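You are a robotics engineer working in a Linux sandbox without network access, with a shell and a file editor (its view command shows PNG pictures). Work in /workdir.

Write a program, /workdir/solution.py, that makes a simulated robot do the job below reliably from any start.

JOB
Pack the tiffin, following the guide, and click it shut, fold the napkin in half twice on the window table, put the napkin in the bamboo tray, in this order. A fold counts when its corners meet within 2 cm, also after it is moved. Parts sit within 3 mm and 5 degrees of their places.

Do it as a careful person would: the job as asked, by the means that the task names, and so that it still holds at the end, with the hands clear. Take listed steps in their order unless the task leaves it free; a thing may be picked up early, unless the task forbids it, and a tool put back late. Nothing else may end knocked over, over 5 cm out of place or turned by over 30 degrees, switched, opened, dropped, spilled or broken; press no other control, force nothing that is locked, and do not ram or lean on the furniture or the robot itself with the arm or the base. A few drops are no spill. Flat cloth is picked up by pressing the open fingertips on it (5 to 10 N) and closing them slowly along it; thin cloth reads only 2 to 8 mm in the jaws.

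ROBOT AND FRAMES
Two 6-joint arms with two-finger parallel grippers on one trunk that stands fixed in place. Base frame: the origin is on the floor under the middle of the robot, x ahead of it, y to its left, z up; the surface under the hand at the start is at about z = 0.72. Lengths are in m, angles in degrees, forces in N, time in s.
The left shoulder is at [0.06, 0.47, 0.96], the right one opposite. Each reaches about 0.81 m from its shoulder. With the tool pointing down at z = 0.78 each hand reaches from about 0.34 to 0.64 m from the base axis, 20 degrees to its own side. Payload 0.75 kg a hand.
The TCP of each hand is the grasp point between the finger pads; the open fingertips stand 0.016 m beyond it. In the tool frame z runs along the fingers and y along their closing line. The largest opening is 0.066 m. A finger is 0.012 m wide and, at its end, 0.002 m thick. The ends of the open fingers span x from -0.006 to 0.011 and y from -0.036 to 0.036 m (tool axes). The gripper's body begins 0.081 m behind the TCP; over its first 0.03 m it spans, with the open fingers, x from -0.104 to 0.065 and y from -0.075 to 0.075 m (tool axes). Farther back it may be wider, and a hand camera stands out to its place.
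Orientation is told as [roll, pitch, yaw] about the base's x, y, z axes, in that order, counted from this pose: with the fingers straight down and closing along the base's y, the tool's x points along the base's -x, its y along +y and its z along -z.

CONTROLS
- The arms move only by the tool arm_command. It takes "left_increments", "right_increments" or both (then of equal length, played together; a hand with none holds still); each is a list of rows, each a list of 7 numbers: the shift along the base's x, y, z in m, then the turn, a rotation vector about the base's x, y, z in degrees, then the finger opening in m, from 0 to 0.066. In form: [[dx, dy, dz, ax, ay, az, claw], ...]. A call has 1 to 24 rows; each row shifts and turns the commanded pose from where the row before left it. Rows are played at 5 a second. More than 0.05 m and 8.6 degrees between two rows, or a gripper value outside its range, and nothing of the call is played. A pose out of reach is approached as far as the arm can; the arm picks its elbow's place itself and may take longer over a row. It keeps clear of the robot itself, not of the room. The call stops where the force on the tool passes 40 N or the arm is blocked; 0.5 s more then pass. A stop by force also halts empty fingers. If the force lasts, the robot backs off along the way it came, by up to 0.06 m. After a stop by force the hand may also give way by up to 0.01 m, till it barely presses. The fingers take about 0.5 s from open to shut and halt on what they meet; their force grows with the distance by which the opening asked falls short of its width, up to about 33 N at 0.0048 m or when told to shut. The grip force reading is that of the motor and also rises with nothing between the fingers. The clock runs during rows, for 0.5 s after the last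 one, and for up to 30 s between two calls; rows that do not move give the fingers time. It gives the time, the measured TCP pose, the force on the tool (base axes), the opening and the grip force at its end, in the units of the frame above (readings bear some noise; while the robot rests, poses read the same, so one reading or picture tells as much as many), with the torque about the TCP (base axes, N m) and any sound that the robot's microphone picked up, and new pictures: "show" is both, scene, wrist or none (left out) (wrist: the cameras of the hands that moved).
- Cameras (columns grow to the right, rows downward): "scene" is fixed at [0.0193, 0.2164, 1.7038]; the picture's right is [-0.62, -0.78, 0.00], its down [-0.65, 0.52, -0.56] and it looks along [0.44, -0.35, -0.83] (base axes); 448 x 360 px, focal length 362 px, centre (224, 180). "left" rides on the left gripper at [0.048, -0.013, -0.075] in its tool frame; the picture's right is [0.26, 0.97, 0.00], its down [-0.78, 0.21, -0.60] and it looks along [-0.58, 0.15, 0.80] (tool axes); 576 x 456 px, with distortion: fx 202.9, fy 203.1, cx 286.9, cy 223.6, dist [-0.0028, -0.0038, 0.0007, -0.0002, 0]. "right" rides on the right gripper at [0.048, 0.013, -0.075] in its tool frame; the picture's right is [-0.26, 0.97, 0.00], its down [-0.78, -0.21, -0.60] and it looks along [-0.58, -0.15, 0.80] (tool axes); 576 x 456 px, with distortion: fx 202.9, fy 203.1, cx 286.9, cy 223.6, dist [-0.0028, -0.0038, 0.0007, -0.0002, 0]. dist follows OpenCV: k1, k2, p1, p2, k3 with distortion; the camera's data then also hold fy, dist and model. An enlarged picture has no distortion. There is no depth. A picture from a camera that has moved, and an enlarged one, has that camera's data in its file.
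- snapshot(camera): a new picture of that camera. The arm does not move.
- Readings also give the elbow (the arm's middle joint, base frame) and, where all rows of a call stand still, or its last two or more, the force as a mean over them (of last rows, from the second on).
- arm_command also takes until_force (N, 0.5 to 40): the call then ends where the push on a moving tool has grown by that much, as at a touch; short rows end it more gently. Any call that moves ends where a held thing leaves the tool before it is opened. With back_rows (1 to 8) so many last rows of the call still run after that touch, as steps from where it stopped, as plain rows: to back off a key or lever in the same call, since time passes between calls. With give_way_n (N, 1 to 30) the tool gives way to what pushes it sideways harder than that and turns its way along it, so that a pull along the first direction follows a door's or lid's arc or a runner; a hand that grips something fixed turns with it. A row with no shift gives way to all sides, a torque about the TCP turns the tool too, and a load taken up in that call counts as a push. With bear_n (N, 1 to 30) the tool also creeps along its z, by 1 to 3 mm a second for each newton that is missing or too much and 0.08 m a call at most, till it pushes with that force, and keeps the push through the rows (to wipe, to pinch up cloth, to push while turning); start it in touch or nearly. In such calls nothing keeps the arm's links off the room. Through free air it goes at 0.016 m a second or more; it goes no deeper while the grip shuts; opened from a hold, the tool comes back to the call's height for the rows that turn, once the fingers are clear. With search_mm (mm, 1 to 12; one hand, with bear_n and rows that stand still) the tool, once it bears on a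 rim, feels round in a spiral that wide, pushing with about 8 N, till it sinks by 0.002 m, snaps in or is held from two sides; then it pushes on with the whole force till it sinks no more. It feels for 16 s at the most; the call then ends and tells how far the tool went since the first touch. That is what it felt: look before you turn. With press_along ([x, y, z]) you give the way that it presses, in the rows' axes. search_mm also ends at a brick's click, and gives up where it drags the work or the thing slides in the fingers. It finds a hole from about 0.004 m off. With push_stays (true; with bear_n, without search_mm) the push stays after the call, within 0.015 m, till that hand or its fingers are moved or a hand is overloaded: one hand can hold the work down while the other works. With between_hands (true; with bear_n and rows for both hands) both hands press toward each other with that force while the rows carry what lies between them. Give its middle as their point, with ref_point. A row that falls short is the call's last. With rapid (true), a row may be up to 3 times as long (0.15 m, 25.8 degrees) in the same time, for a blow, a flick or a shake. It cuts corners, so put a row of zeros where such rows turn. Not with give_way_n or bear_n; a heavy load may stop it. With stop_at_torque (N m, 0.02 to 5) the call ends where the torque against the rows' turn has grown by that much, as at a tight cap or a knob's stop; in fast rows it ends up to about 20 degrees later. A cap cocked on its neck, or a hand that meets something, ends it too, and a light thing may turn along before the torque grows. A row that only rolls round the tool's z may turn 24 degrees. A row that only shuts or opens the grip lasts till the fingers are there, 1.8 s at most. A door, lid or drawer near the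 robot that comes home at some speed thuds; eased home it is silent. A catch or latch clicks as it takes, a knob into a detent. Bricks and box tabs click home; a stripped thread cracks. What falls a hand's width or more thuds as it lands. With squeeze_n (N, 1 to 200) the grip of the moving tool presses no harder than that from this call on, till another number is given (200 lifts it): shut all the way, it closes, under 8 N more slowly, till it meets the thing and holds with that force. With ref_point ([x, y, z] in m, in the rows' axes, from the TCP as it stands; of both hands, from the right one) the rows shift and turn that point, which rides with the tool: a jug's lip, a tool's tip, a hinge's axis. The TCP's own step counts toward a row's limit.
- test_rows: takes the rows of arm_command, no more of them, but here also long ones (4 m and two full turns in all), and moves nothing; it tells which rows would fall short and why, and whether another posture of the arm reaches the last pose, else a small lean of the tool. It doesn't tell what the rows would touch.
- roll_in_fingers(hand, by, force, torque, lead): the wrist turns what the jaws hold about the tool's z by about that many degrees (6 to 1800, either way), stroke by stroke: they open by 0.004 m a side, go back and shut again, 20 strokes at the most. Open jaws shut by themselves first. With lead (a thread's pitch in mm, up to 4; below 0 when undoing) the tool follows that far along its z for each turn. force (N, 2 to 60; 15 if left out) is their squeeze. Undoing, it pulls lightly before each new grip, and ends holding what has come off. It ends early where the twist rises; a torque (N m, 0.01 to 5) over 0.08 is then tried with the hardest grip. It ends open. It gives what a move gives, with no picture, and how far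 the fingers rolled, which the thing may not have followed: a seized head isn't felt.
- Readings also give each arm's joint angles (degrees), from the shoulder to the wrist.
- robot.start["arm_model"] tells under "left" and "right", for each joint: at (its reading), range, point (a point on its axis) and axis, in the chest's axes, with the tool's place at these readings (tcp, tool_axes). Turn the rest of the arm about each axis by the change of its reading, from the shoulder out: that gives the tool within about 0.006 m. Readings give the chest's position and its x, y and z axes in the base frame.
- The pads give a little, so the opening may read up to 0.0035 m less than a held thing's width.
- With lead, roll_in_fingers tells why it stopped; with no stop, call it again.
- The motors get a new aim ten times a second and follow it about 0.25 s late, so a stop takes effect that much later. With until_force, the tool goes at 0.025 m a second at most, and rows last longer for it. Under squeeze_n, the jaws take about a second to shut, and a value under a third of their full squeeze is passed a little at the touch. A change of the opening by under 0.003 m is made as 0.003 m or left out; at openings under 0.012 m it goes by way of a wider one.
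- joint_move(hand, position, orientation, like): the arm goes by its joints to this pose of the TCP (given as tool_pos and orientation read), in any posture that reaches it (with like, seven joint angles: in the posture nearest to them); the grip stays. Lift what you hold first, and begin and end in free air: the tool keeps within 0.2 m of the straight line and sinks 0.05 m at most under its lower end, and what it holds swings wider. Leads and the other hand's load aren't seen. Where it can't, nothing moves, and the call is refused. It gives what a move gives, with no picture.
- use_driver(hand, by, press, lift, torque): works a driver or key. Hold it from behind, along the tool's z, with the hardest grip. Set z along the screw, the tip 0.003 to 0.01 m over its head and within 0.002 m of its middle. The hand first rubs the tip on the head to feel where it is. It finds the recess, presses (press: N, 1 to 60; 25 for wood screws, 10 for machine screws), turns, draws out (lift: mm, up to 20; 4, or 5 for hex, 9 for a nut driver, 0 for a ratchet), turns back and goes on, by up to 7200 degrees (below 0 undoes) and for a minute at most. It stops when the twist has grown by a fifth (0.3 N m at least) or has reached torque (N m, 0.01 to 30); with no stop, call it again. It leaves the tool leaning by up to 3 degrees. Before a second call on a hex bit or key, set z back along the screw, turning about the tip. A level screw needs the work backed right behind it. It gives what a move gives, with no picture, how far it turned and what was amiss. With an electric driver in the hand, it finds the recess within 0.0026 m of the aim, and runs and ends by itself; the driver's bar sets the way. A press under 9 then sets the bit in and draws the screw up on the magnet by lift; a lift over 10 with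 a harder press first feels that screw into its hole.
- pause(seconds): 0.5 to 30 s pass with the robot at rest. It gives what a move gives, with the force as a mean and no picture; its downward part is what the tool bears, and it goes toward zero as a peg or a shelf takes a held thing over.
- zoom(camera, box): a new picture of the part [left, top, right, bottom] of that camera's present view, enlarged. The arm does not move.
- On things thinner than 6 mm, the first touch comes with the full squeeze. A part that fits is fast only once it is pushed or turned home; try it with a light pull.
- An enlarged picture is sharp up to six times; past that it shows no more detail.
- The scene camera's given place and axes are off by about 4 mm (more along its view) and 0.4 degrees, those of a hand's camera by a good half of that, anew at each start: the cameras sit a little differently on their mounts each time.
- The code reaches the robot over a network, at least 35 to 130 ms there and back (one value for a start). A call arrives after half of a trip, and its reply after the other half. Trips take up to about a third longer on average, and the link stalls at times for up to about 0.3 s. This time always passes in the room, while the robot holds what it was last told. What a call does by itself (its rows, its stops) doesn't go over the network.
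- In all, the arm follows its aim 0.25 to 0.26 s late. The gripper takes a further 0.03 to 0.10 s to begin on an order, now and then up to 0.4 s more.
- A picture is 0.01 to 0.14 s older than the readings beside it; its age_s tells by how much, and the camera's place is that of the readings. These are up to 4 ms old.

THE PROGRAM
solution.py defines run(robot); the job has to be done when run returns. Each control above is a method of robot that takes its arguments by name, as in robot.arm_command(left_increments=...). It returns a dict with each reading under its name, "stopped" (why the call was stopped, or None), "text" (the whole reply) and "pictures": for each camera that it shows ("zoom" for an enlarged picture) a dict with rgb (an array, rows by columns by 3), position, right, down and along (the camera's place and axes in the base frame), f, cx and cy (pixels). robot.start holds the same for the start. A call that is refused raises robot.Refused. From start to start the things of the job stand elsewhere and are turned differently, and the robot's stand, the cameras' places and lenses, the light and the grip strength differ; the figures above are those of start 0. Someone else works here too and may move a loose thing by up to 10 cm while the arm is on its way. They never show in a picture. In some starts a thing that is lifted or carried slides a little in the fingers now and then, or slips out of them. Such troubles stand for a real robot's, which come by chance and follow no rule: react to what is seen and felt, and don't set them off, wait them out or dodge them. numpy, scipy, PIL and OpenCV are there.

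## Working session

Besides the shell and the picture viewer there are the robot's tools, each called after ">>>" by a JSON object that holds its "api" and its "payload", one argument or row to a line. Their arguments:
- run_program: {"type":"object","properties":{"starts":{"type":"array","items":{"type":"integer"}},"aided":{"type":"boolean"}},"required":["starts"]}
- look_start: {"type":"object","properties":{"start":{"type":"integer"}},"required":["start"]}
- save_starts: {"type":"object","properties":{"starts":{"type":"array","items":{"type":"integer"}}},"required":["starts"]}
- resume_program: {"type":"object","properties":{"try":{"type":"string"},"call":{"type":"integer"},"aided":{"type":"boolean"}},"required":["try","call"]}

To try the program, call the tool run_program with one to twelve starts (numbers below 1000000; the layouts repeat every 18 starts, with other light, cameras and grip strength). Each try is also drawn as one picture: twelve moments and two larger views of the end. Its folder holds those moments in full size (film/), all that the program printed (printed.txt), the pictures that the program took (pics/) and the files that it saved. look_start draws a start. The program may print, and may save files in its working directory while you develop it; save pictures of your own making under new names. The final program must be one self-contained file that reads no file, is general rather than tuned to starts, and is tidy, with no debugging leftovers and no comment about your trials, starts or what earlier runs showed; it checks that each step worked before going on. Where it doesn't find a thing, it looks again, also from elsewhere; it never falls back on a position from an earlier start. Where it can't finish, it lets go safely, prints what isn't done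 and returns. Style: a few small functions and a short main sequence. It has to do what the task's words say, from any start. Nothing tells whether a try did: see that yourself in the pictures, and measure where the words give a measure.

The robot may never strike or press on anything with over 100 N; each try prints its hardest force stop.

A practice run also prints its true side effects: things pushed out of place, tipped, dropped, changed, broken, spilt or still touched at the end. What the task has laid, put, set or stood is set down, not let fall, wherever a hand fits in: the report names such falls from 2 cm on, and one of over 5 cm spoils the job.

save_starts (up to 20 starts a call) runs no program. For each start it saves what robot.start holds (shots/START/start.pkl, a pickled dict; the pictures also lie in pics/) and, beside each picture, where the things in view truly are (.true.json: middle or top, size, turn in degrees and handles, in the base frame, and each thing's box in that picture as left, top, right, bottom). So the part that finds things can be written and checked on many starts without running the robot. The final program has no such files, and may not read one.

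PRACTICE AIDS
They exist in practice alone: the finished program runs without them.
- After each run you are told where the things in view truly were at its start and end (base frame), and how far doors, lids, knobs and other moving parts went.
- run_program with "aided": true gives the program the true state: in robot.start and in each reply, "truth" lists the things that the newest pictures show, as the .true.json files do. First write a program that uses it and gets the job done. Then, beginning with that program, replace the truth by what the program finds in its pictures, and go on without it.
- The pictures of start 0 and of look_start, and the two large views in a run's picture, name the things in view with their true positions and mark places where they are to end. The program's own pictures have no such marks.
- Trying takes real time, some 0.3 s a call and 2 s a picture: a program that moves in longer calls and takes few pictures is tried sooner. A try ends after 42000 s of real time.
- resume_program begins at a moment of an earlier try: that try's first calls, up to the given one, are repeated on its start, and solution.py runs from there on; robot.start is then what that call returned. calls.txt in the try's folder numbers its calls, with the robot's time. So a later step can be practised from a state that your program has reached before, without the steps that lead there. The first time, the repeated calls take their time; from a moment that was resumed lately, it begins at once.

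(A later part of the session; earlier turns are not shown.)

>>> {"api": "resume_program", "payload": {
  "try": "115_start1",
  "call": 171,
  "aided": true
}}

```text
start 1: the program ran to its end; ended at 318 s after 37 calls; force stops 0; side effects: tf napkin is still touched; picture: runs/118_start1/film.png
truly, at the start (base frame, m): yellow rice tin middle [0.578, -0.411, 0.752], turned -90.0 degrees; roti roll middle [0.342, -0.412, 0.739], turned 0.0 degrees; roti roll middle [0.402, -0.412, 0.739], turned 0.0 degrees; roti roll middle [0.455, -0.423, 0.739], turned 15.0 degrees; laddoo sweet middle [0.549, -0.202, 0.747], turned -90.0 degrees; laddoo sweet middle [0.549, -0.277, 0.747], turned -90.0 degrees; laddoo sweet middle [0.625, -0.17, 0.747], turned -158.0 degrees; laddoo sweet middle [0.641, -0.254, 0.747], turned -134.0 degrees; red tiffin tin middle [0.383, -0.549, 0.752], turned -90.0 degrees; green tiffin tin middle [0.469, -0.675, 0.755], turned -90.0 degrees; tiffin lid middle [0.568, -0.562, 0.744], turned -90.0 degrees; napkin middle [0.452, 0.172, 0.72], its own corners [[0.339, 0.326, 0.721], [0.299, 0.069, 0.721], [0.558, 0.025, 0.721], [0.598, 0.282, 0.722]], 100% lying open; tray top [0.415, -0.239, 0.733], turned -90.0 degrees; bamboo tray middle [0.415, -0.239, 0.739], turned -90.0 degrees; blue board middle [0.483, -0.437, 0.724], turned -90.0 degrees
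truly, at the end (base frame, m): yellow rice tin middle [0.578, -0.411, 0.752], turned -90.0 degrees; roti roll middle [0.342, -0.412, 0.739], turned 0.0 degrees; roti roll middle [0.402, -0.412, 0.739], turned 0.0 degrees; roti roll middle [0.455, -0.423, 0.739], turned 15.0 degrees; laddoo sweet middle [0.549, -0.202, 0.747], turned -90.0 degrees; laddoo sweet middle [0.549, -0.277, 0.747], turned -90.0 degrees; laddoo sweet middle [0.625, -0.17, 0.747], turned -158.0 degrees; laddoo sweet middle [0.641, -0.254, 0.747], turned -134.0 degrees; red tiffin tin middle [0.383, -0.549, 0.752], turned -90.0 degrees; green tiffin tin middle [0.469, -0.675, 0.755], turned -90.0 degrees; tiffin lid middle [0.568, -0.562, 0.744], turned -90.0 degrees; napkin middle [0.408, 0.047, 0.724], its own corners [[0.488, 0.042, 0.731], [0.486, 0.016, 0.721], [0.487, 0.017, 0.726], [0.489, 0.021, 0.73]], 27% lying open; tray top [0.415, -0.239, 0.733], turned -90.0 degrees; bamboo tray middle [0.415, -0.239, 0.739], turned -90.0 degrees; blue board middle [0.483, -0.437, 0.724], turned -90.0 degrees
{'END_IN': 0.008} back -60 [[2,-3],[1,0]] end 13   !! t=285.9 ['right hand out of reach, approached as far as the arm can: row 3 (row 3: joint 2 at its end (1 is at the shoul']
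~r+2.3/-0.3 Rw 2.7 far [487,26] set [[-31,15,8],[-31,7,17],[1,-1,-5],[-1,1,4]]   !! t=317.9 ['left hand out of reach, approached as far as the arm can: row 9 (row 9: joint 2 at its end (1 is at the should']
up [[-21,14,7],[-3,4,6],[0,-1,-3],[0,1,2]] TROUBLE the left arm cannot reach [0.493 0.011 0.741]
```

View /workdir/runs/118_start1/m.png

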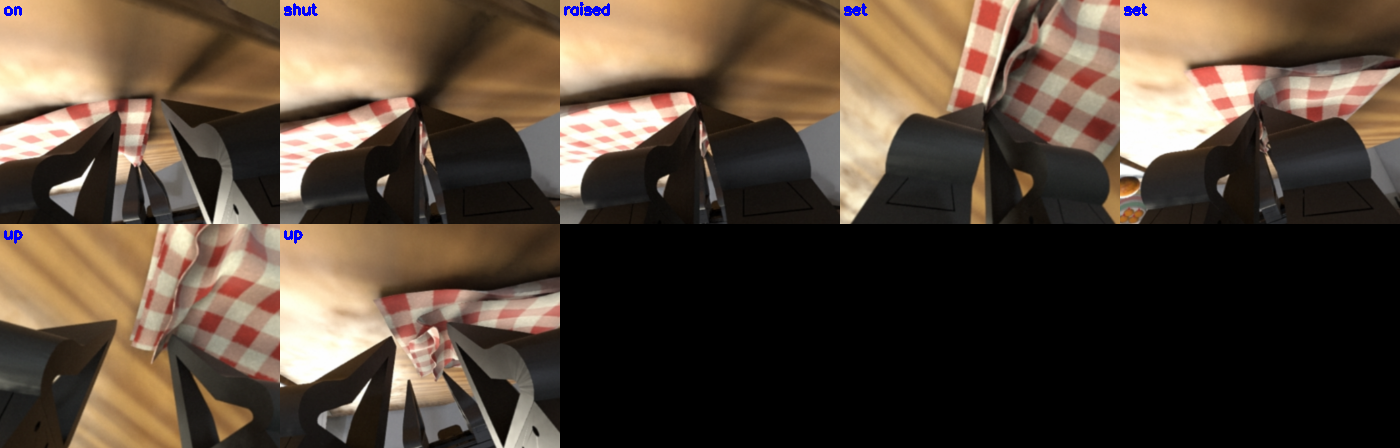

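```bash
cd /workdir && python3 - <<'E'
s=open('src/70_napkin.py').read()
s=s.replace("right: beside(far, way, -SHORT - 0.015, INSET - WIDE + SPAN)}","right: beside(far, way, -SHORT - 0.003, INSET - WIDE + SPAN + 0.01)}")
s=s.replace("far = far - 0.052 * heading(way)","far = far - 0.09 * heading(way)").replace("through((0, 0.04), (0, 0.09), (0, 0.12), (0.2, 0.11))","through((0, 0.04), (0, 0.09), (0, 0.16), (0, 0.16), (0.2, 0.12))").replace("((0.45, 0.09), (0.6, 0.075), (0.72, 0.06))","((0.4, 0.095), (0.55, 0.08), (0.7, 0.06))")
s=s.replace("SHORT, WIDE = 0.022, 0.002","SHORT, WIDE = 0.022, -0.006").replace("PUSH = 0.025, 0.52","PUSH = 0.008, 0.52")
s=s.replace("starts = {arm: (arm.pos, arm.rot) for arm in arms}\n    play({arm: [[*0.003 * ahead + RISE","starts = {arm: (arm.tip, arm.rot) for arm in arms}\n    play({arm: [[*0.003 * ahead + RISE").replace("[(pos + (0.021 + step) * ahead + rise * UP, rot) for step, rise in PUSH] for arm, (pos, rot) in starts.items()}","[arm.reaching(tip + (0.021 + step) * ahead + rise * UP, rot) for step, rise in PUSH] for arm, (tip, rot) in starts.items()}")
s=s.replace("TABLE_Z + height + 0.004 * (arm is right)), rots[arm], way)\n                for arm, start in starts.items()}","TABLE_Z + height + 0.003 * (arm is right)), rots[arm],\n                                  way + np.pi * (arm is right)) for arm, start in starts.items()}")
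s=s.replace("np.array([max(near + 0.02, 0.29), 0.135, 0])","np.array([max(near + 0.02, 0.29), 0.125, 0])")
open('src/70_napkin.py','w').write(s)
E
echo "[{}]" > var.txt; echo 0 > k.txt; cat t_common.py t_h.py t55.py > t.py; ./build.sh t.py; for n in .21 .28; do DRY=1 NEAR=$n python3 dry.py 10 | grep -v "hands [012] " | cut -c1-200 | grep -v "near! .*hands [12][0-9] " | tail -12; done; cat t_common.py t_h.py t56.py > t.py; ./build.sh t.py
```

```text
survey [428,16,720] [417,10,720] -160
face l [398,303,722] q[ -2  45 120  81  58 -73] l57 r [309,-330,951] q[ 29 -10 120   0  71  57] l0 
back l [401,164,740] q[ 39  34 105  11  29  60] l13 r [454,-46,835] q[ 46  51  48   4  76 -45] l5 
far l [426,118,816] q[37 44 68 16 75 62] l17 r [348,75,825] q[ 68  45  68 -26  45  53] l30 
set l [459,52,728] q[39 64 48 20 70 61] l18 r [378,9,731] q[ 62  47  85 -35  27  60] l29 
up l [474,30,737] q[40 72 28 19 79 65] l18 r [392,-15,729] q[ 59  46  88 -36  25  59] l29 
up l [478,15,724] q[40 64 48 23 58 57] l22 r [397,-26,740] q[ 58  43  92 -37  22  59] l30 
folded l [478,13,748] q[40 62 48 23 61 58] l22 r [364,-42,858] q[ 60  24  99 -27  32  49] l30 
folded l [462,61,756] q[45 56 55  1 66 74] l3 r [364,-42,858] q[ 60  24  99 -27  32  49] l30 
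survey [404,62,720] [400,45,720] 30
survey [380,0,720] [380,0,720] 180
dry ok 270.4000000000002 156
survey [428,16,720] [417,10,720] -160
face l [418,303,722] q[ -2  46 115  79  59 -69] l57 r [309,-330,951] q[ 29 -10 120   0  71  57] l0 
back l [411,164,740] q[ 38  35 103  11  30  60] l13 r [464,-47,834] q[ 45  53  45   4  78 -46] l5 
far l [436,119,816] q[36 46 65 16 77 61] l17 r [358,75,825] q[ 67  46  67 -25  45  51] l30 
set l [470,51,729] q[38 64 47 21 68 59] l19 r [388,9,731] q[ 61  48  83 -34  27  58] l29 
up l [481,29,731] q[39 73 28 20 78 64] l19 r [399,-19,724] q[ 58  46  87 -34  25  57] l28 
up l [493,15,733] q[39 64 48 25 57 54] l24 r [409,-23,742] q[ 57  44  89 -35  22  56] l30 
folded l [494,13,758] q[39 62 47 24 59 55] l25 r [378,-37,864] q[ 59  25  96 -26  33  47] l31 
folded l [469,59,755] q[44 58 51  1 68 74] l3 r [378,-37,864] q[ 59  25  96 -26  33  47] l31 
survey [411,60,720] [400,45,720] 30
survey [380,0,720] [380,0,720] 180
dry ok 267.4000000000002 152
```

```bash
cd /workdir && python3 - <<'E'
s=open('src/70_napkin.py').read()
old=s[s.index('    through((0.75, 0.055), (0.95, 0.025))'):s.index('def smooth(')]
new='''    through((0.75, 0.055), (0.93, 0.022))
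    return far


def set_down(arm, spot, way, side_lean=0.0):
    """Set the standing hem down: the front finger makes room, and the rear one pushes the hem over."""
    ahead = heading(way)
    rot = arm.reaching(spot + 0.04 * ahead, hand_pose(way + np.pi / 2, side_lean, way + np.pi / 2), way)[1]
    settle({arm: tip_pose(spot + SET_Z * UP, rot)}, 0.002)
    DEBUG("set", arm, way)
    widths = np.r_[0.006:0.043:0.006, [0.042] * 5]
    steps, heights = np.interp(range(12), (6, 11), (0, PUSH)), np.interp(range(12), (0, 6, 8, 11), (SET_Z, RISE, RISE, SET_Z - 0.002))
    path = arm.trace([tip_pose(spot + step * ahead + height * UP - width / 2 * rot[:, 1], rot) for step, height, width in zip(steps, heights, widths)])
    if path is None:
        raise Mishap("the napkin's end is out of reach")
    play({arm: [[*row[:6], width] for row, width in zip(arm.rows(path)[0], (0, *widths))]})
    arm.opening = widths[-1]
    DEBUG("up", arm, way)
    arm.move(arm.pos + 0.03 * UP, step=0.01)


'''
s=s.replace(old,new).replace("0.008, 0.52, 0.008, 0.005, ((0.01, 0.005), (0.02, 0))","0.008, 0.52, 0.008, 0.012, 0.018")
s=s.replace('''    tip_over(rots, way)
    right.move(*right.reaching(right.tip + 0.08 * UP - 0.04 * heading(way + np.pi / 2), right.rot))
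    DEBUG("folded", far, way)
    smooth(left, beside(far, way, -SHORT - 0.018, 0.015), way)
''','''    set_down(right, beside(far, way, -SHORT - 0.003, INSET - WIDE + SPAN + 0.01) + 0.003 * UP, way, RLEAN)
    right.move(*right.reaching(right.tip + 0.05 * UP - 0.05 * heading(way + np.pi / 2), right.rot))
    set_down(left, beside(far, way, -SHORT, INSET - WIDE), way)
''').replace("SHORT, WIDE = 0.022, -0.006","SHORT, WIDE = 0.022, -0.002")
open('src/70_napkin.py','w').write(s)
s=open('t56.py').read()
a=s.index('        tip_over'); b=s.index('    except')
s=s[:a]+'''        set_down(right, beside(far, way, -SHORT - 0.003, INSET - WIDE + SPAN + 0.01) + 0.003 * UP, way, RLEAN)
        right.move(*right.reaching(right.tip + 0.05 * UP - 0.05 * heading(way + np.pi / 2), right.rot))
        set_down(left, beside(far, way, -SHORT, INSET - WIDE), way)
        DEBUG("folded", far, way)
'''+s[b:]
open('t56.py','w').write(s)
s=open('t_h.py').read()
s=s.replace("if tag=='up': cam(L,tag); cam(R,tag); return p('up',four(a[1]))","if tag=='up': cam(a[0],tag); return a[0] is L and p('up',four(a[1]))").replace("if tag=='set': cam(L,tag); cam(R,tag); return p(","if tag=='set': cam(a[0],tag); return a[0] is L and p(")
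open('t_h.py','w').write(s)
E
python3 -c "
import runpy,numpy as np
G=runpy.run_path('lib.py'); w=np.radians(-60); print(G['hand_pose'](w+np.pi/2)[:,1],G['heading'](w))"
cat t_common.py t_h.py t55.py > t.py; ./build.sh t.py; for n in .21 .28; do DRY=1 NEAR=$n python3 dry.py 10 | grep -v "hands [012] " | cut -c1-200 | grep -v "near! .*hands [12][0-9] " | tail -10; done; cat t_common.py t_h.py t56.py > t.py; ./build.sh t.py
```

```text
[-0.5        0.8660254  0.       ] [ 0.5       -0.8660254  0.       ]
back l [401,164,740] q[ 39  34 105  11  29  60] l13 r [454,-46,835] q[ 46  51  48   4  76 -45] l5 
far l [427,119,816] q[37 44 68 16 75 61] l17 r [349,76,825] q[ 68  45  68 -25  45  53] l30 
set l [460,61,743] q[39 62 47 18 73 62] l17 r [381,11,731] q[ 62  48  83 -34  27  59] l29 
up l [460,61,743] q[39 62 47 18 73 62] l17 r [401,-23,730] q[ 58  45  89 -36  23  58] l29 
set l [463,54,728] q[44 54 66  4 49 72] l11 r [357,-48,808] q[ 61  29 102 -33  27  57] l29 
up l [482,20,730] q[45 63 47  3 59 74] l11 r [357,-48,808] q[ 61  29 102 -33  27  57] l29 
folded l [482,21,760] q[45 60 47  3 62 74] l11 r [357,-48,808] q[ 61  29 102 -33  27  57] l29 
survey [424,22,720] [400,45,720] 30
survey [380,0,720] [380,0,720] 180
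dry ok 262.20000000000005 145
back l [411,164,740] q[ 38  35 103  11  30  60] l13 r [464,-47,834] q[ 45  53  45   4  78 -46] l5 
far l [437,120,816] q[36 46 65 16 77 61] l17 r [359,76,825] q[ 67  46  66 -25  45  51] l30 
set l [469,61,743] q[38 62 47 20 72 60] l18 r [391,11,731] q[ 61  48  82 -33  27  57] l29 
up l [469,61,743] q[38 62 47 20 72 60] l18 r [411,-23,730] q[ 57  46  88 -34  23  55] l29 
set l [473,54,728] q[43 54 66  5 47 70] l13 r [367,-48,808] q[ 59  30 100 -32  27  55] l29 
up l [492,21,731] q[44 62 48  4 56 72] l13 r [367,-48,808] q[ 59  30 100 -32  27  55] l29 
folded l [492,21,761] q[44 59 48  4 59 73] l13 r [367,-48,808] q[ 59  30 100 -32  27  55] l29 
survey [434,22,720] [400,45,720] 30
survey [380,0,720] [380,0,720] 180
dry ok 261.20000000000005 144
```

>>> {"api": "resume_program", "payload": {
  "try": "115_start1",
  "call": 171,
  "aided": true
}}

```text
start 1: the program ran to its end; ended at 332 s after 50 calls; force stops 0; side effects: none; picture: runs/119_start1/film.png
truly, at the start (base frame, m): yellow rice tin middle [0.578, -0.411, 0.752], turned -90.0 degrees; roti roll middle [0.342, -0.412, 0.739], turned 0.0 degrees; roti roll middle [0.402, -0.412, 0.739], turned 0.0 degrees; roti roll middle [0.455, -0.423, 0.739], turned 15.0 degrees; laddoo sweet middle [0.549, -0.202, 0.747], turned -90.0 degrees; laddoo sweet middle [0.549, -0.277, 0.747], turned -90.0 degrees; laddoo sweet middle [0.625, -0.17, 0.747], turned -158.0 degrees; laddoo sweet middle [0.641, -0.254, 0.747], turned -134.0 degrees; red tiffin tin middle [0.383, -0.549, 0.752], turned -90.0 degrees; green tiffin tin middle [0.469, -0.675, 0.755], turned -90.0 degrees; tiffin lid middle [0.568, -0.562, 0.744], turned -90.0 degrees; napkin middle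 [0.452, 0.172, 0.72], its own corners [[0.339, 0.326, 0.721], [0.299, 0.069, 0.721], [0.558, 0.025, 0.721], [0.598, 0.282, 0.722]], 100% lying open; tray top [0.415, -0.239, 0.733], turned -90.0 degrees; bamboo tray middle [0.415, -0.239, 0.739], turned -90.0 degrees; blue board middle [0.483, -0.437, 0.724], turned -90.0 degrees
truly, at the end (base frame, m): yellow rice tin middle [0.578, -0.411, 0.752], turned -90.0 degrees; roti roll middle [0.342, -0.412, 0.739], turned 0.0 degrees; roti roll middle [0.402, -0.412, 0.739], turned 0.0 degrees; roti roll middle [0.455, -0.423, 0.739], turned 15.0 degrees; laddoo sweet middle [0.549, -0.202, 0.747], turned -90.0 degrees; laddoo sweet middle [0.549, -0.277, 0.747], turned -90.0 degrees; laddoo sweet middle [0.625, -0.17, 0.747], turned -158.0 degrees; laddoo sweet middle [0.641, -0.254, 0.747], turned -134.0 degrees; red tiffin tin middle [0.383, -0.549, 0.752], turned -90.0 degrees; green tiffin tin middle [0.469, -0.675, 0.755], turned -90.0 degrees; tiffin lid middle [0.568, -0.562, 0.744], turned -90.0 degrees; napkin middle [0.399, 0.065, 0.724], its own corners [[0.481, 0.061, 0.731], [0.481, 0.052, 0.721], [0.483, 0.052, 0.722], [0.484, 0.043, 0.723]], 27% lying open; window table top [0.655, -0.4, 0.72], turned -90.0 degrees; tray top [0.415, -0.239, 0.733], turned -90.0 degrees; bamboo tray middle [0.415, -0.239, 0.739], turned -90.0 degrees; blue board middle [0.483, -0.437, 0.724], turned -90.0 degrees
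{} back -60 [[2,-3],[1,0]] end 13   !! t=286.0 ['right hand out of reach, approached as far as the arm can: row 3 (row 3: joint 2 at its end (1 is at the shoul']
~r+2.0/-0.2 Rw 4.6 far [472,62] set [[-21,-1,19],[-20,-11,25],[0,0,-1],[0,0,0]] up [[-9,2,5],[8,-4,1],[0,0,-1],[0,0,0]] 
  F2 [[-8,4,9],[9,-3,1],[-1,-1,-1],[1,1,0]] MAX 20 t=331
```

View /workdir/runs/119_start1/m.png

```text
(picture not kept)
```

```bash
cd /workdir; python3 cm.py 119_start1; ls runs/119_start1/pics | tail -5; python3 - <<'E'
import cv2,glob,numpy as np
f=sorted(glob.glob('runs/119_start1/pics/*.png'))[-4:]
ims=[cv2.resize(cv2.imread(x),(460,364)) for x in f if 'zoom' in x or 'left' in x]
cv2.imwrite('v/a.png',np.hstack(ims[-3:]))
E
```

```text
119_start1 189r 191ron 199rshut 202rraised 207l 209rset 215rup 217lset 219lup 220l
253_left.png
254_scene.json
254_scene.png
255_zoom.json
255_zoom.png
```

View /workdir/v/a.png

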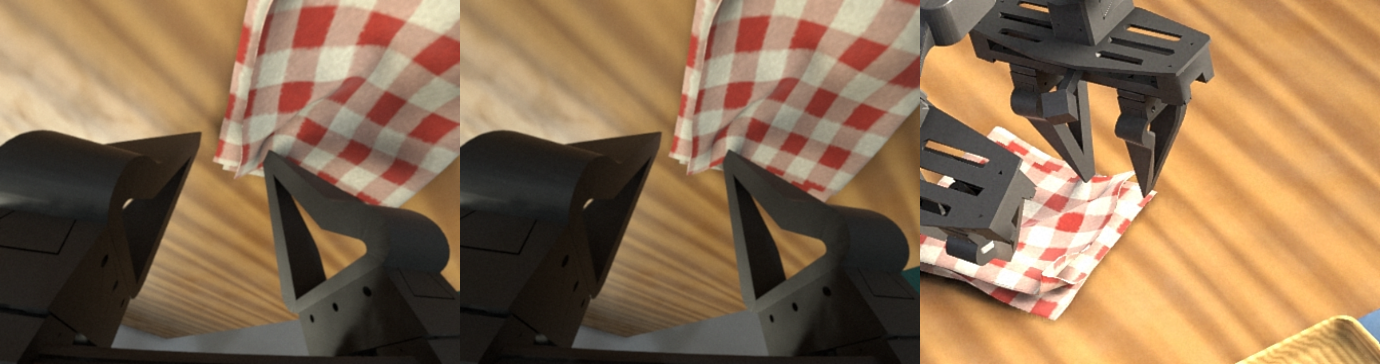

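```bash
cd /workdir && python3 - <<'E'
s=open('src/70_napkin.py').read()
s=s.replace('''    set_down(left, beside(far, way, -SHORT, INSET - WIDE), way)
''','''    set_down(left, beside(far, way, -SHORT, INSET - WIDE), way)
    smooth(left, beside(far, way, -0.048, 0.018), way)
''').replace("widths = np.arange(0.018, 0.05, 0.006)","widths = np.arange(0.018, 0.061, 0.006)")
s=s.replace('''    DEBUG("see", "on", arm)
''','').replace('''    DEBUG("see", "shut", arm)
''','')
open('src/70_napkin.py','w').write(s)
s=open('t_h.py').read()
s=s.replace("if tag=='mishap': pic(tag,.2); return print('MISHAP',a[0])","if tag=='mishap':\n            pic(tag,.2); print('MISHAP',a[0]); d.mishaps=getattr(d,'mishaps',0)+1\n            if d.mishaps>globals().get('RETRIES',0): raise Trouble('stop')\n            return")
s=s.replace("if tag=='folded': d.look(L); pic(tag);","if tag=='folded': cam(L,tag);").replace("if tag=='up': cam(a[0],tag);","if tag=='up': a[0] is L and cam(L,tag);").replace("if tag=='set': cam(a[0],tag);","if tag=='set': a[0] is L and d.look(L,tag);")
s=s.replace("if d.stage==2: p('turned',mx())","if d.stage==2: pic('turned'); p('turned',mx())").replace("if tag=='level': return p(","if tag=='level': return 0 and p(")
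open('t_h.py','w').write(s)
E
cat t_common.py t_h.py t55.py > t.py; ./build.sh t.py; for n in .21; do DRY=1 NEAR=$n python3 dry.py 10 | grep -v "hands [012] " | cut -c1-200 | grep -v "near! .*hands [12][0-9] " | tail -5; done
```

```text
up l [482,20,730] q[45 63 47  3 59 74] l11 r [357,-48,808] q[ 61  29 102 -33  27  57] l29 
folded l [457,64,752] q[45 56 57  1 65 75] l2 r [357,-48,808] q[ 61  29 102 -33  27  57] l29 
survey [399,65,720] [400,45,720] 30
survey [380,0,720] [380,0,720] 180
dry ok 273.8000000000001 155
```

>>> {"api": "run_program", "payload": {
  "starts": [5,11,18,19,23,28],
  "aided": true
}}

```text
start 5: the program ran to its end; ended at 429 s after 294 calls; force stops 0; side effects: none; picture: runs/120_start5/film.png
truly, at the start (base frame, m): yellow rice tin middle [0.549, -0.444, 0.752], turned -105.0 degrees; roti roll middle [0.294, -0.465, 0.739], turned 0.0 degrees; roti roll middle [0.353, -0.445, 0.739], turned -95.0 degrees; roti roll middle [0.414, -0.465, 0.739], turned 0.0 degrees; laddoo sweet middle [0.514, -0.217, 0.747], turned 164.0 degrees; laddoo sweet middle [0.501, -0.33, 0.747], turned -90.0 degrees; laddoo sweet middle [0.569, -0.255, 0.747], turned -90.0 degrees; laddoo sweet middle [0.599, -0.312, 0.747], turned -76.0 degrees; red tiffin tin middle [0.335, -0.602, 0.752], turned -90.0 degrees; green tiffin tin middle [0.42, -0.728, 0.755], turned -90.0 degrees; tiffin lid middle [0.52, -0.615, 0.744], turned -90.0 degrees; napkin middle [0.371, 0.098, 0.72], its own corners [[0.254, 0.249, 0.721], [0.221, -0.009, 0.721], [0.481, -0.046, 0.721], [0.514, 0.212, 0.722]], 100% lying open; window table top [0.605, -0.45, 0.72], turned -90.0 degrees; tray top [0.367, -0.292, 0.733], turned -90.0 degrees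; bamboo tray middle [0.367, -0.292, 0.739], turned -90.0 degrees; blue board middle [0.435, -0.49, 0.724], turned -90.0 degrees
truly, at the end (base frame, m): yellow rice tin middle [0.549, -0.444, 0.752], turned -104.0 degrees; roti roll middle [0.294, -0.465, 0.739], turned 0.0 degrees; roti roll middle [0.353, -0.445, 0.739], turned -95.0 degrees; roti roll middle [0.414, -0.465, 0.739], turned 0.0 degrees; laddoo sweet middle [0.514, -0.217, 0.747], turned 164.0 degrees; laddoo sweet middle [0.501, -0.33, 0.747], turned -90.0 degrees; laddoo sweet middle [0.569, -0.255, 0.747], turned -90.0 degrees; laddoo sweet middle [0.599, -0.312, 0.747], turned -76.0 degrees; red tiffin tin middle [0.335, -0.602, 0.752], turned -90.0 degrees; green tiffin tin middle [0.42, -0.728, 0.755], turned -90.0 degrees; tiffin lid middle [0.52, -0.615, 0.744], turned -90.0 degrees; napkin middle [0.367, -0.291, 0.737], its own corners [[0.295, -0.247, 0.734], [0.315, -0.228, 0.734], [0.313, -0.223, 0.735], [0.315, -0.217, 0.736]], 28% lying open; window table top [0.605, -0.45, 0.72], turned -90.0 degrees; tray top [0.367, -0.292, 0.733], turned -90.0 degrees; bamboo tray middle [0.367, -0.292, 0.739], turned -90.0 degrees; blue board middle [0.435, -0.49, 0.724], turned -90.0 degrees
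near 0.220 box [377,102] [259,256] -7 l-5r+3 l+6r-1 l+0 w 2.2 2.6 <l+0,34> <r+0,34> hang [-2,-11] 
  F1 [[-2,-6],[-3,2]]
box [419,15] [131,259] -159 table 300 0.5 16 slid [-7,4] [[-2,-6],[-3,2]] face 1.9 [[-3,-6],[-3,2]] back -60 [[-6,-4],[-2,3]] end 4   !! t=282.1 ['right hand out of reach, approached as far as the arm can: row 1 (row 1: joint 2 at its end (1 is at the shoul']
Rw 1.6 far [503,64] set [[-24,-2,19],[-24,-9,25],[-1,-2,-1],[1,2,0]] up [[5,1,7],[6,1,3],[-1,-2,0],[1,2,1]] 
  F2 [[2,4,1],[7,1,1],[-1,-1,-1],[1,1,0]] MAX 8 t=327
box [424,71] [134,127] 39 turned 8 box [376,-1] [133,129] 180 w 1.6 TRAY MAX 36 [-57,63,-4] t=424

start 11: the program ran to its end; ended at 406 s after 279 calls; force stops 0; side effects: none; picture: runs/120_start11/film.png
truly, at the start (base frame, m): yellow rice tin middle [0.526, -0.451, 0.752], turned -93.0 degrees; roti roll middle [0.298, -0.412, 0.739], turned 3.0 degrees; roti roll middle [0.35, -0.441, 0.739], turned -3.0 degrees; roti roll middle [0.411, -0.468, 0.739], turned -149.0 degrees; laddoo sweet middle [0.513, -0.22, 0.747], turned 91.0 degrees; laddoo sweet middle [0.508, -0.284, 0.747], turned -31.0 degrees; laddoo sweet middle [0.577, -0.244, 0.747], turned -93.0 degrees; laddoo sweet middle [0.572, -0.319, 0.747], turned -93.0 degrees; red tiffin tin middle [0.323, -0.577, 0.752], turned -93.0 degrees; green tiffin tin middle [0.401, -0.708, 0.755], turned -93.0 degrees; tiffin lid middle [0.507, -0.601, 0.744], turned -93.0 degrees; napkin middle [0.433, 0.131, 0.72], its own corners [[0.308, 0.275, 0.721], [0.289, 0.016, 0.721], [0.551, -0.006, 0.721], [0.57, 0.253, 0.722]], 100% lying open; window table top [0.605, -0.45, 0.72], turned -90.0 degrees; tray top [0.373, -0.269, 0.733], turned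 -93.0 degrees; blue board middle [0.429, -0.471, 0.724], turned -93.0 degrees; bamboo tray middle [0.373, -0.269, 0.739], turned -93.0 degrees
truly, at the end (base frame, m): yellow rice tin middle [0.526, -0.451, 0.752], turned -93.0 degrees; roti roll middle [0.298, -0.412, 0.739], turned 3.0 degrees; roti roll middle [0.35, -0.441, 0.739], turned -3.0 degrees; roti roll middle [0.411, -0.468, 0.739], turned -149.0 degrees; laddoo sweet middle [0.513, -0.22, 0.747], turned 91.0 degrees; laddoo sweet middle [0.508, -0.284, 0.747], turned -31.0 degrees; laddoo sweet middle [0.577, -0.244, 0.747], turned -93.0 degrees; laddoo sweet middle [0.572, -0.319, 0.747], turned -93.0 degrees; red tiffin tin middle [0.323, -0.577, 0.752], turned -93.0 degrees; green tiffin tin middle [0.401, -0.708, 0.755], turned -93.0 degrees; tiffin lid middle [0.507, -0.601, 0.744], turned -93.0 degrees; napkin middle [0.373, -0.268, 0.738], its own corners [[0.319, -0.201, 0.745], [0.315, -0.218, 0.734], [0.312, -0.212, 0.734], [0.353, -0.18, 0.734]], 27% lying open; window table top [0.605, -0.45, 0.72], turned -90.0 degrees; tray top [0.373, -0.269, 0.733], turned -93.0 degrees; bamboo tray middle [0.373, -0.269, 0.739], turned -93.0 degrees; blue board middle [0.429, -0.471, 0.724], turned -93.0 degrees
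near 0.213 box [440,129] [260,260] -5 l-0r+0 w 1.9 3.8 <l-0,32> <r-3,32> hang [-3,-6] 
  F1 [[1,-5],[0,2]]
box [422,8] [136,275] -160 table 296 0.0 19 slid [-10,10] [[0,-4],[0,2]] slid [2,-1] [[2,-4],[1,2]] face 1.9 [[1,-5],[0,2]] back -60 [[-2,-5],[1,2]] end -13 Rw 1.8 far [474,60] set [[-16,-4,25],[-16,-10,26],[-1,-1,-1],[1,1,0]] up [[11,0,9],[15,-12,24],[-1,-1,-1],[1,1,0]] 
  F2 [[22,-8,38],[33,-21,25],[-1,-1,-1],[1,1,0]] MAX 48 t=310
box [404,54] [132,125] 40 turned 53 box [363,1] [134,127] 163 w 1.6 TRAY MAX 54 [-48,66,-2] t=401

start 18: the program ran to its end; ended at 417 s after 273 calls; force stops 0; side effects: none; picture: runs/120_start18/film.png
truly, at the start (base frame, m): yellow rice tin middle [0.53, -0.465, 0.752], turned -90.0 degrees; roti roll middle [0.294, -0.465, 0.739], turned 0.0 degrees; roti roll middle [0.437, -0.562, 0.739], turned -176.0 degrees; roti roll middle [0.414, -0.465, 0.739], turned 0.0 degrees; laddoo sweet middle [0.501, -0.255, 0.747], turned -90.0 degrees; laddoo sweet middle [0.496, -0.31, 0.747], turned 172.0 degrees; laddoo sweet middle [0.563, -0.206, 0.747], turned -82.0 degrees; laddoo sweet middle [0.587, -0.339, 0.747], turned 156.0 degrees; red tiffin tin middle [0.335, -0.602, 0.752], turned -90.0 degrees; green tiffin tin middle [0.42, -0.728, 0.755], turned -90.0 degrees; tiffin lid middle [0.52, -0.615, 0.744], turned -90.0 degrees; napkin middle [0.421, 0.065, 0.72], its own corners [[0.334, 0.235, 0.721], [0.253, -0.012, 0.721], [0.502, -0.097, 0.721], [0.582, 0.15, 0.722]], 100% lying open; tray top [0.367, -0.292, 0.733], turned -90.0 degrees; bamboo tray middle [0.367, -0.292, 0.739], turned -90.0 degrees; blue board middle [0.435, -0.49, 0.724], turned -90.0 degrees
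truly, at the end (base frame, m): yellow rice tin middle [0.53, -0.465, 0.752], turned -90.0 degrees; roti roll middle [0.294, -0.465, 0.739], turned 0.0 degrees; roti roll middle [0.437, -0.562, 0.739], turned -176.0 degrees; roti roll middle [0.414, -0.465, 0.739], turned 0.0 degrees; laddoo sweet middle [0.501, -0.255, 0.747], turned -90.0 degrees; laddoo sweet middle [0.496, -0.31, 0.747], turned 172.0 degrees; laddoo sweet middle [0.563, -0.206, 0.747], turned -82.0 degrees; laddoo sweet middle [0.587, -0.339, 0.747], turned 156.0 degrees; red tiffin tin middle [0.335, -0.602, 0.752], turned -90.0 degrees; green tiffin tin middle [0.42, -0.728, 0.755], turned -90.0 degrees; tiffin lid middle [0.52, -0.615, 0.744], turned -90.0 degrees; napkin middle [0.373, -0.288, 0.738], its own corners [[0.301, -0.231, 0.734], [0.31, -0.242, 0.734], [0.309, -0.241, 0.735], [0.321, -0.207, 0.735]], 27% lying open; tray top [0.367, -0.292, 0.733], turned -90.0 degrees; bamboo tray middle [0.367, -0.292, 0.739], turned -90.0 degrees; blue board middle [0.435, -0.49, 0.724], turned -90.0 degrees
near 0.212 box [424,64] [255,258] -18 l-2r+2 w 1.7 2.0 <l+1,33> <r-1,32> hang [-1,-12] 
  F1 [[-1,-7],[-2,2]]
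box [419,8] [132,268] -159 table 298 0.0 17 slid [-4,8] [[-1,-6],[-3,2]] slid [3,1] [[-1,-6],[-2,2]] face 2.0 [[-2,-7],[-2,2]] back -60 [[-5,-5],[-1,3]] end 13   !! t=271.7 ['right hand out of reach, approached as far as the arm can: row 1 (row 1: joint 2 at its end (1 is at the shoul']
Rw 1.7 far [464,60] set [[-37,4,23],[-35,-3,25],[1,-1,-1],[-1,1,1]] up [[-2,1,23],[13,-8,26],[1,-1,-1],[-1,1,1]] 
  F2 [[16,-14,5],[28,-14,0],[1,-1,0],[-1,1,0]] MAX 32 t=317
box [396,69] [130,135] 13 turned 34 box [373,3] [130,135] 178   !! t=393.3 ['stopped in row 4 (right hand): the held thing left the tool; the commanded pose is now the measured one']
w 1.7 TRAY MAX 37 [-57,62,-5] t=412

start 19: the program ran to its end; ended at 445 s after 310 calls; force stops 0; side effects: none; picture: runs/120_start19/film.png
truly, at the start (base frame, m): yellow rice tin middle [0.578, -0.411, 0.752], turned -90.0 degrees; roti roll middle [0.342, -0.412, 0.739], turned 0.0 degrees; roti roll middle [0.402, -0.412, 0.739], turned 0.0 degrees; roti roll middle [0.455, -0.423, 0.739], turned 15.0 degrees; laddoo sweet middle [0.549, -0.202, 0.747], turned -90.0 degrees; laddoo sweet middle [0.549, -0.277, 0.747], turned -90.0 degrees; laddoo sweet middle [0.625, -0.17, 0.747], turned -158.0 degrees; laddoo sweet middle [0.641, -0.254, 0.747], turned -134.0 degrees; red tiffin tin middle [0.383, -0.549, 0.752], turned -90.0 degrees; green tiffin tin middle [0.469, -0.675, 0.755], turned -90.0 degrees; tiffin lid middle [0.568, -0.562, 0.744], turned -90.0 degrees; napkin middle [0.452, 0.172, 0.72], its own corners [[0.339, 0.326, 0.721], [0.299, 0.069, 0.721], [0.558, 0.025, 0.721], [0.598, 0.282, 0.722]], 100% lying open; window table top [0.655, -0.4, 0.72], turned -90.0 degrees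; tray top [0.415, -0.239, 0.733], turned -90.0 degrees; bamboo tray middle [0.415, -0.239, 0.739], turned -90.0 degrees; blue board middle [0.483, -0.437, 0.724], turned -90.0 degrees
truly, at the end (base frame, m): yellow rice tin middle [0.578, -0.411, 0.752], turned -90.0 degrees; roti roll middle [0.342, -0.412, 0.739], turned 0.0 degrees; roti roll middle [0.402, -0.412, 0.739], turned 0.0 degrees; roti roll middle [0.455, -0.423, 0.739], turned 15.0 degrees; laddoo sweet middle [0.549, -0.202, 0.747], turned -90.0 degrees; laddoo sweet middle [0.549, -0.277, 0.747], turned -90.0 degrees; laddoo sweet middle [0.625, -0.17, 0.747], turned -158.0 degrees; laddoo sweet middle [0.641, -0.254, 0.747], turned -134.0 degrees; red tiffin tin middle [0.383, -0.549, 0.752], turned -90.0 degrees; green tiffin tin middle [0.469, -0.675, 0.755], turned -90.0 degrees; tiffin lid middle [0.568, -0.562, 0.744], turned -90.0 degrees; napkin middle [0.373, -0.001, 0.723], its own corners [[0.322, 0.079, 0.726], [0.331, 0.061, 0.721], [0.329, 0.066, 0.722], [0.336, 0.089, 0.721]], 29% lying open; window table top [0.655, -0.4, 0.72], turned -90.0 degrees; tray top [0.403, -0.239, 0.733], turned -90.0 degrees; bamboo tray middle [0.403, -0.239, 0.739], turned -90.0 degrees; blue board middle [0.483, -0.437, 0.724], turned -90.0 degrees
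near 0.267 box [453,171] [260,255] -9 box [440,83] [258,259] -17 l-2r+0 w 3.4 2.7 <l-2,33> <r-1,33> hang [-3,-7] 
  F1 [[2,-2],[1,3]]
box [419,2] [134,270] -161 table 350 1.0 12 slid [-10,7] [[1,-1],[0,3]] slid [6,-5] [[1,-1],[1,3]] face 2.1 [[0,-1],[1,4]] back -60 [[-1,-1],[3,3]] end 6   !! t=302.2 ['right hand out of reach, approached as far as the arm can: row 1 (row 1: joint 2 at its end (1 is at the shoul']
Rw 8.2 far [476,56] set [[-24,3,23],[-23,-2,26],[-1,-1,-1],[1,1,0]] up [[13,4,4],[28,-4,1],[-1,-1,0],[1,1,1]] 
  F2 [[12,9,2],[25,4,-1],[-1,-1,-1],[1,1,0]] MAX 27 t=348
box [396,59] [135,134] 35 turned 26 box [376,2] [137,134] 160 w 0.0 TRAY MAX 28 [-74,313,-16] t=440

start 23: the program ran to its end; ended at 392 s after 267 calls; force stops 0; side effects: none; picture: runs/120_start23/film.png
truly, at the start (base frame, m): yellow rice tin middle [0.549, -0.444, 0.752], turned -105.0 degrees; roti roll middle [0.294, -0.465, 0.739], turned 0.0 degrees; roti roll middle [0.353, -0.445, 0.739], turned -95.0 degrees; roti roll middle [0.414, -0.465, 0.739], turned 0.0 degrees; laddoo sweet middle [0.514, -0.217, 0.747], turned 164.0 degrees; laddoo sweet middle [0.501, -0.33, 0.747], turned -90.0 degrees; laddoo sweet middle [0.569, -0.255, 0.747], turned -90.0 degrees; laddoo sweet middle [0.599, -0.312, 0.747], turned -76.0 degrees; red tiffin tin middle [0.335, -0.602, 0.752], turned -90.0 degrees; green tiffin tin middle [0.42, -0.728, 0.755], turned -90.0 degrees; tiffin lid middle [0.52, -0.615, 0.744], turned -90.0 degrees; napkin middle [0.371, 0.098, 0.72], its own corners [[0.254, 0.249, 0.721], [0.221, -0.009, 0.721], [0.481, -0.046, 0.721], [0.514, 0.212, 0.722]], 100% lying open; window table top [0.605, -0.45, 0.72], turned -90.0 degrees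; tray top [0.367, -0.292, 0.733], turned -90.0 degrees; bamboo tray middle [0.367, -0.292, 0.739], turned -90.0 degrees; blue board middle [0.435, -0.49, 0.724], turned -90.0 degrees
truly, at the end (base frame, m): yellow rice tin middle [0.549, -0.444, 0.752], turned -105.0 degrees; roti roll middle [0.294, -0.465, 0.739], turned 0.0 degrees; roti roll middle [0.353, -0.445, 0.739], turned -95.0 degrees; roti roll middle [0.414, -0.465, 0.739], turned 0.0 degrees; laddoo sweet middle [0.514, -0.217, 0.747], turned 164.0 degrees; laddoo sweet middle [0.501, -0.33, 0.747], turned -90.0 degrees; laddoo sweet middle [0.569, -0.255, 0.747], turned -90.0 degrees; laddoo sweet middle [0.599, -0.312, 0.747], turned -76.0 degrees; red tiffin tin middle [0.335, -0.602, 0.752], turned -90.0 degrees; green tiffin tin middle [0.42, -0.728, 0.755], turned -90.0 degrees; tiffin lid middle [0.52, -0.615, 0.744], turned -90.0 degrees; napkin middle [0.377, -0.291, 0.737], its own corners [[0.303, -0.243, 0.734], [0.318, -0.236, 0.734], [0.316, -0.235, 0.735], [0.334, -0.209, 0.734]], 27% lying open; window table top [0.605, -0.45, 0.72], turned -90.0 degrees; tray top [0.367, -0.292, 0.733], turned -90.0 degrees; bamboo tray middle [0.367, -0.292, 0.739], turned -90.0 degrees; blue board middle [0.435, -0.49, 0.724], turned -90.0 degrees
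near 0.220 box [377,104] [258,256] -7 l-0r-1 w 2.0 1.6 <l+1,33> <r-1,32> hang [-5,-8] 
  F1 [[-2,-5],[-5,5]]
box [418,11] [133,259] -158 table 302 0.5 17 slid [-6,4] [[-2,-6],[-5,4]] face 2.0 [[-4,-7],[-5,5]] back -60 [[-7,-4],[-2,7]] end 7   !! t=241.8 ['right hand out of reach, approached as far as the arm can: row 1 (row 1: joint 2 at its end (1 is at the shoul']
Rw 2.0 far [478,55] set [[-20,-2,18],[-20,-8,24],[2,-2,-1],[-2,2,2]] up [[-1,-3,2],[25,0,-1],[2,-2,-1],[-2,2,1]] 
  F2 [[16,5,1],[21,3,0],[1,-2,0],[-1,2,0]] MAX 22 t=290
box [407,33] [132,130] 53 turned 22 box [374,-3] [135,132] 178 w 8.4 TRAY MAX 46 [-49,61,-5] t=388

start 28: the program ran to its end; ended at 412 s after 270 calls; force stops 0; side effects: none; picture: runs/120_start28/film.png
truly, at the start (base frame, m): yellow rice tin middle [0.535, -0.452, 0.752], turned -88.0 degrees; roti roll middle [0.299, -0.459, 0.739], turned 2.0 degrees; roti roll middle [0.359, -0.457, 0.739], turned 2.0 degrees; roti roll middle [0.406, -0.439, 0.739], turned 9.0 degrees; laddoo sweet middle [0.5, -0.243, 0.747], turned -88.0 degrees; laddoo sweet middle [0.512, -0.302, 0.747], turned 120.0 degrees; laddoo sweet middle [0.584, -0.214, 0.747], turned -130.0 degrees; laddoo sweet middle [0.574, -0.297, 0.747], turned 79.0 degrees; red tiffin tin middle [0.343, -0.595, 0.752], turned -88.0 degrees; green tiffin tin middle [0.432, -0.718, 0.755], turned -88.0 degrees; tiffin lid middle [0.529, -0.603, 0.744], turned -88.0 degrees; napkin middle [0.437, 0.136, 0.72], its own corners [[0.295, 0.264, 0.721], [0.307, 0.004, 0.721], [0.57, 0.013, 0.721], [0.558, 0.272, 0.722]], 100% lying open; tray top [0.367, -0.284, 0.733], turned -88.0 degrees; blue board middle [0.44, -0.48, 0.724], turned -88.0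 degrees; bamboo tray middle [0.367, -0.284, 0.739], turned -88.0 degrees
truly, at the end (base frame, m): yellow rice tin middle [0.535, -0.452, 0.752], turned -88.0 degrees; roti roll middle [0.299, -0.459, 0.739], turned 2.0 degrees; roti roll middle [0.359, -0.457, 0.739], turned 2.0 degrees; roti roll middle [0.406, -0.439, 0.739], turned 9.0 degrees; laddoo sweet middle [0.5, -0.243, 0.747], turned -88.0 degrees; laddoo sweet middle [0.512, -0.302, 0.747], turned 120.0 degrees; laddoo sweet middle [0.584, -0.214, 0.747], turned -130.0 degrees; laddoo sweet middle [0.574, -0.297, 0.747], turned 79.0 degrees; red tiffin tin middle [0.343, -0.595, 0.752], turned -88.0 degrees; green tiffin tin middle [0.432, -0.718, 0.755], turned -88.0 degrees; tiffin lid middle [0.529, -0.603, 0.744], turned -88.0 degrees; napkin middle [0.367, -0.279, 0.738], its own corners [[0.29, -0.241, 0.734], [0.312, -0.222, 0.734], [0.307, -0.22, 0.735], [0.323, -0.195, 0.734]], 28% lying open; tray top [0.367, -0.284, 0.733], turned -89.0 degrees; bamboo tray middle [0.367, -0.284, 0.739], turned -89.0 degrees; blue board middle [0.44, -0.48, 0.724], turned -88.0 degrees
near 0.220 box [443,131] [260,259] 1 l-2r+0 w 2.2 2.9 <l+1,31> <r-1,33> hang [-2,-10] 
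  F1 [[-1,-3],[-4,7]]
box [416,6] [133,262] -160 table 295 0.0 17 slid [-3,4] [[-2,-4],[-4,7]] face 2.4 [[-2,-4],[-2,6]] back -60 [[-4,-2],[1,6]] end 8 Rw 2.1 far [498,58] set [[-16,-8,17],[-15,-12,20],[2,-3,-1],[-2,3,1]] up [[-5,-5,10],[-6,-14,22],[2,-3,-1],[-2,3,1]] 
  F2 [[37,-11,0],[19,1,0],[1,-3,0],[-1,3,0]] MAX 41 t=309
box [429,40] [139,132] 49 turned 28 box [374,-2] [139,134] 170 w 8.6 TRAY MAX 57 [-59,64,-5] t=407
```

```bash
cd /workdir; python3 - <<'E'
import cv2,numpy as np
rows=[]
for s in (5,11,18,19,23,28):
    im=cv2.imread(f'runs/120_start{s}/m.png'); t=[im[224*(i//5):224*(i//5+1),280*(i%5):280*(i%5+1)] for i in range(7)]
    rows.append(np.hstack(t[2:7]))
cv2.imwrite('v/a.png',np.vstack(rows))
E
```

```text
(no output)
```

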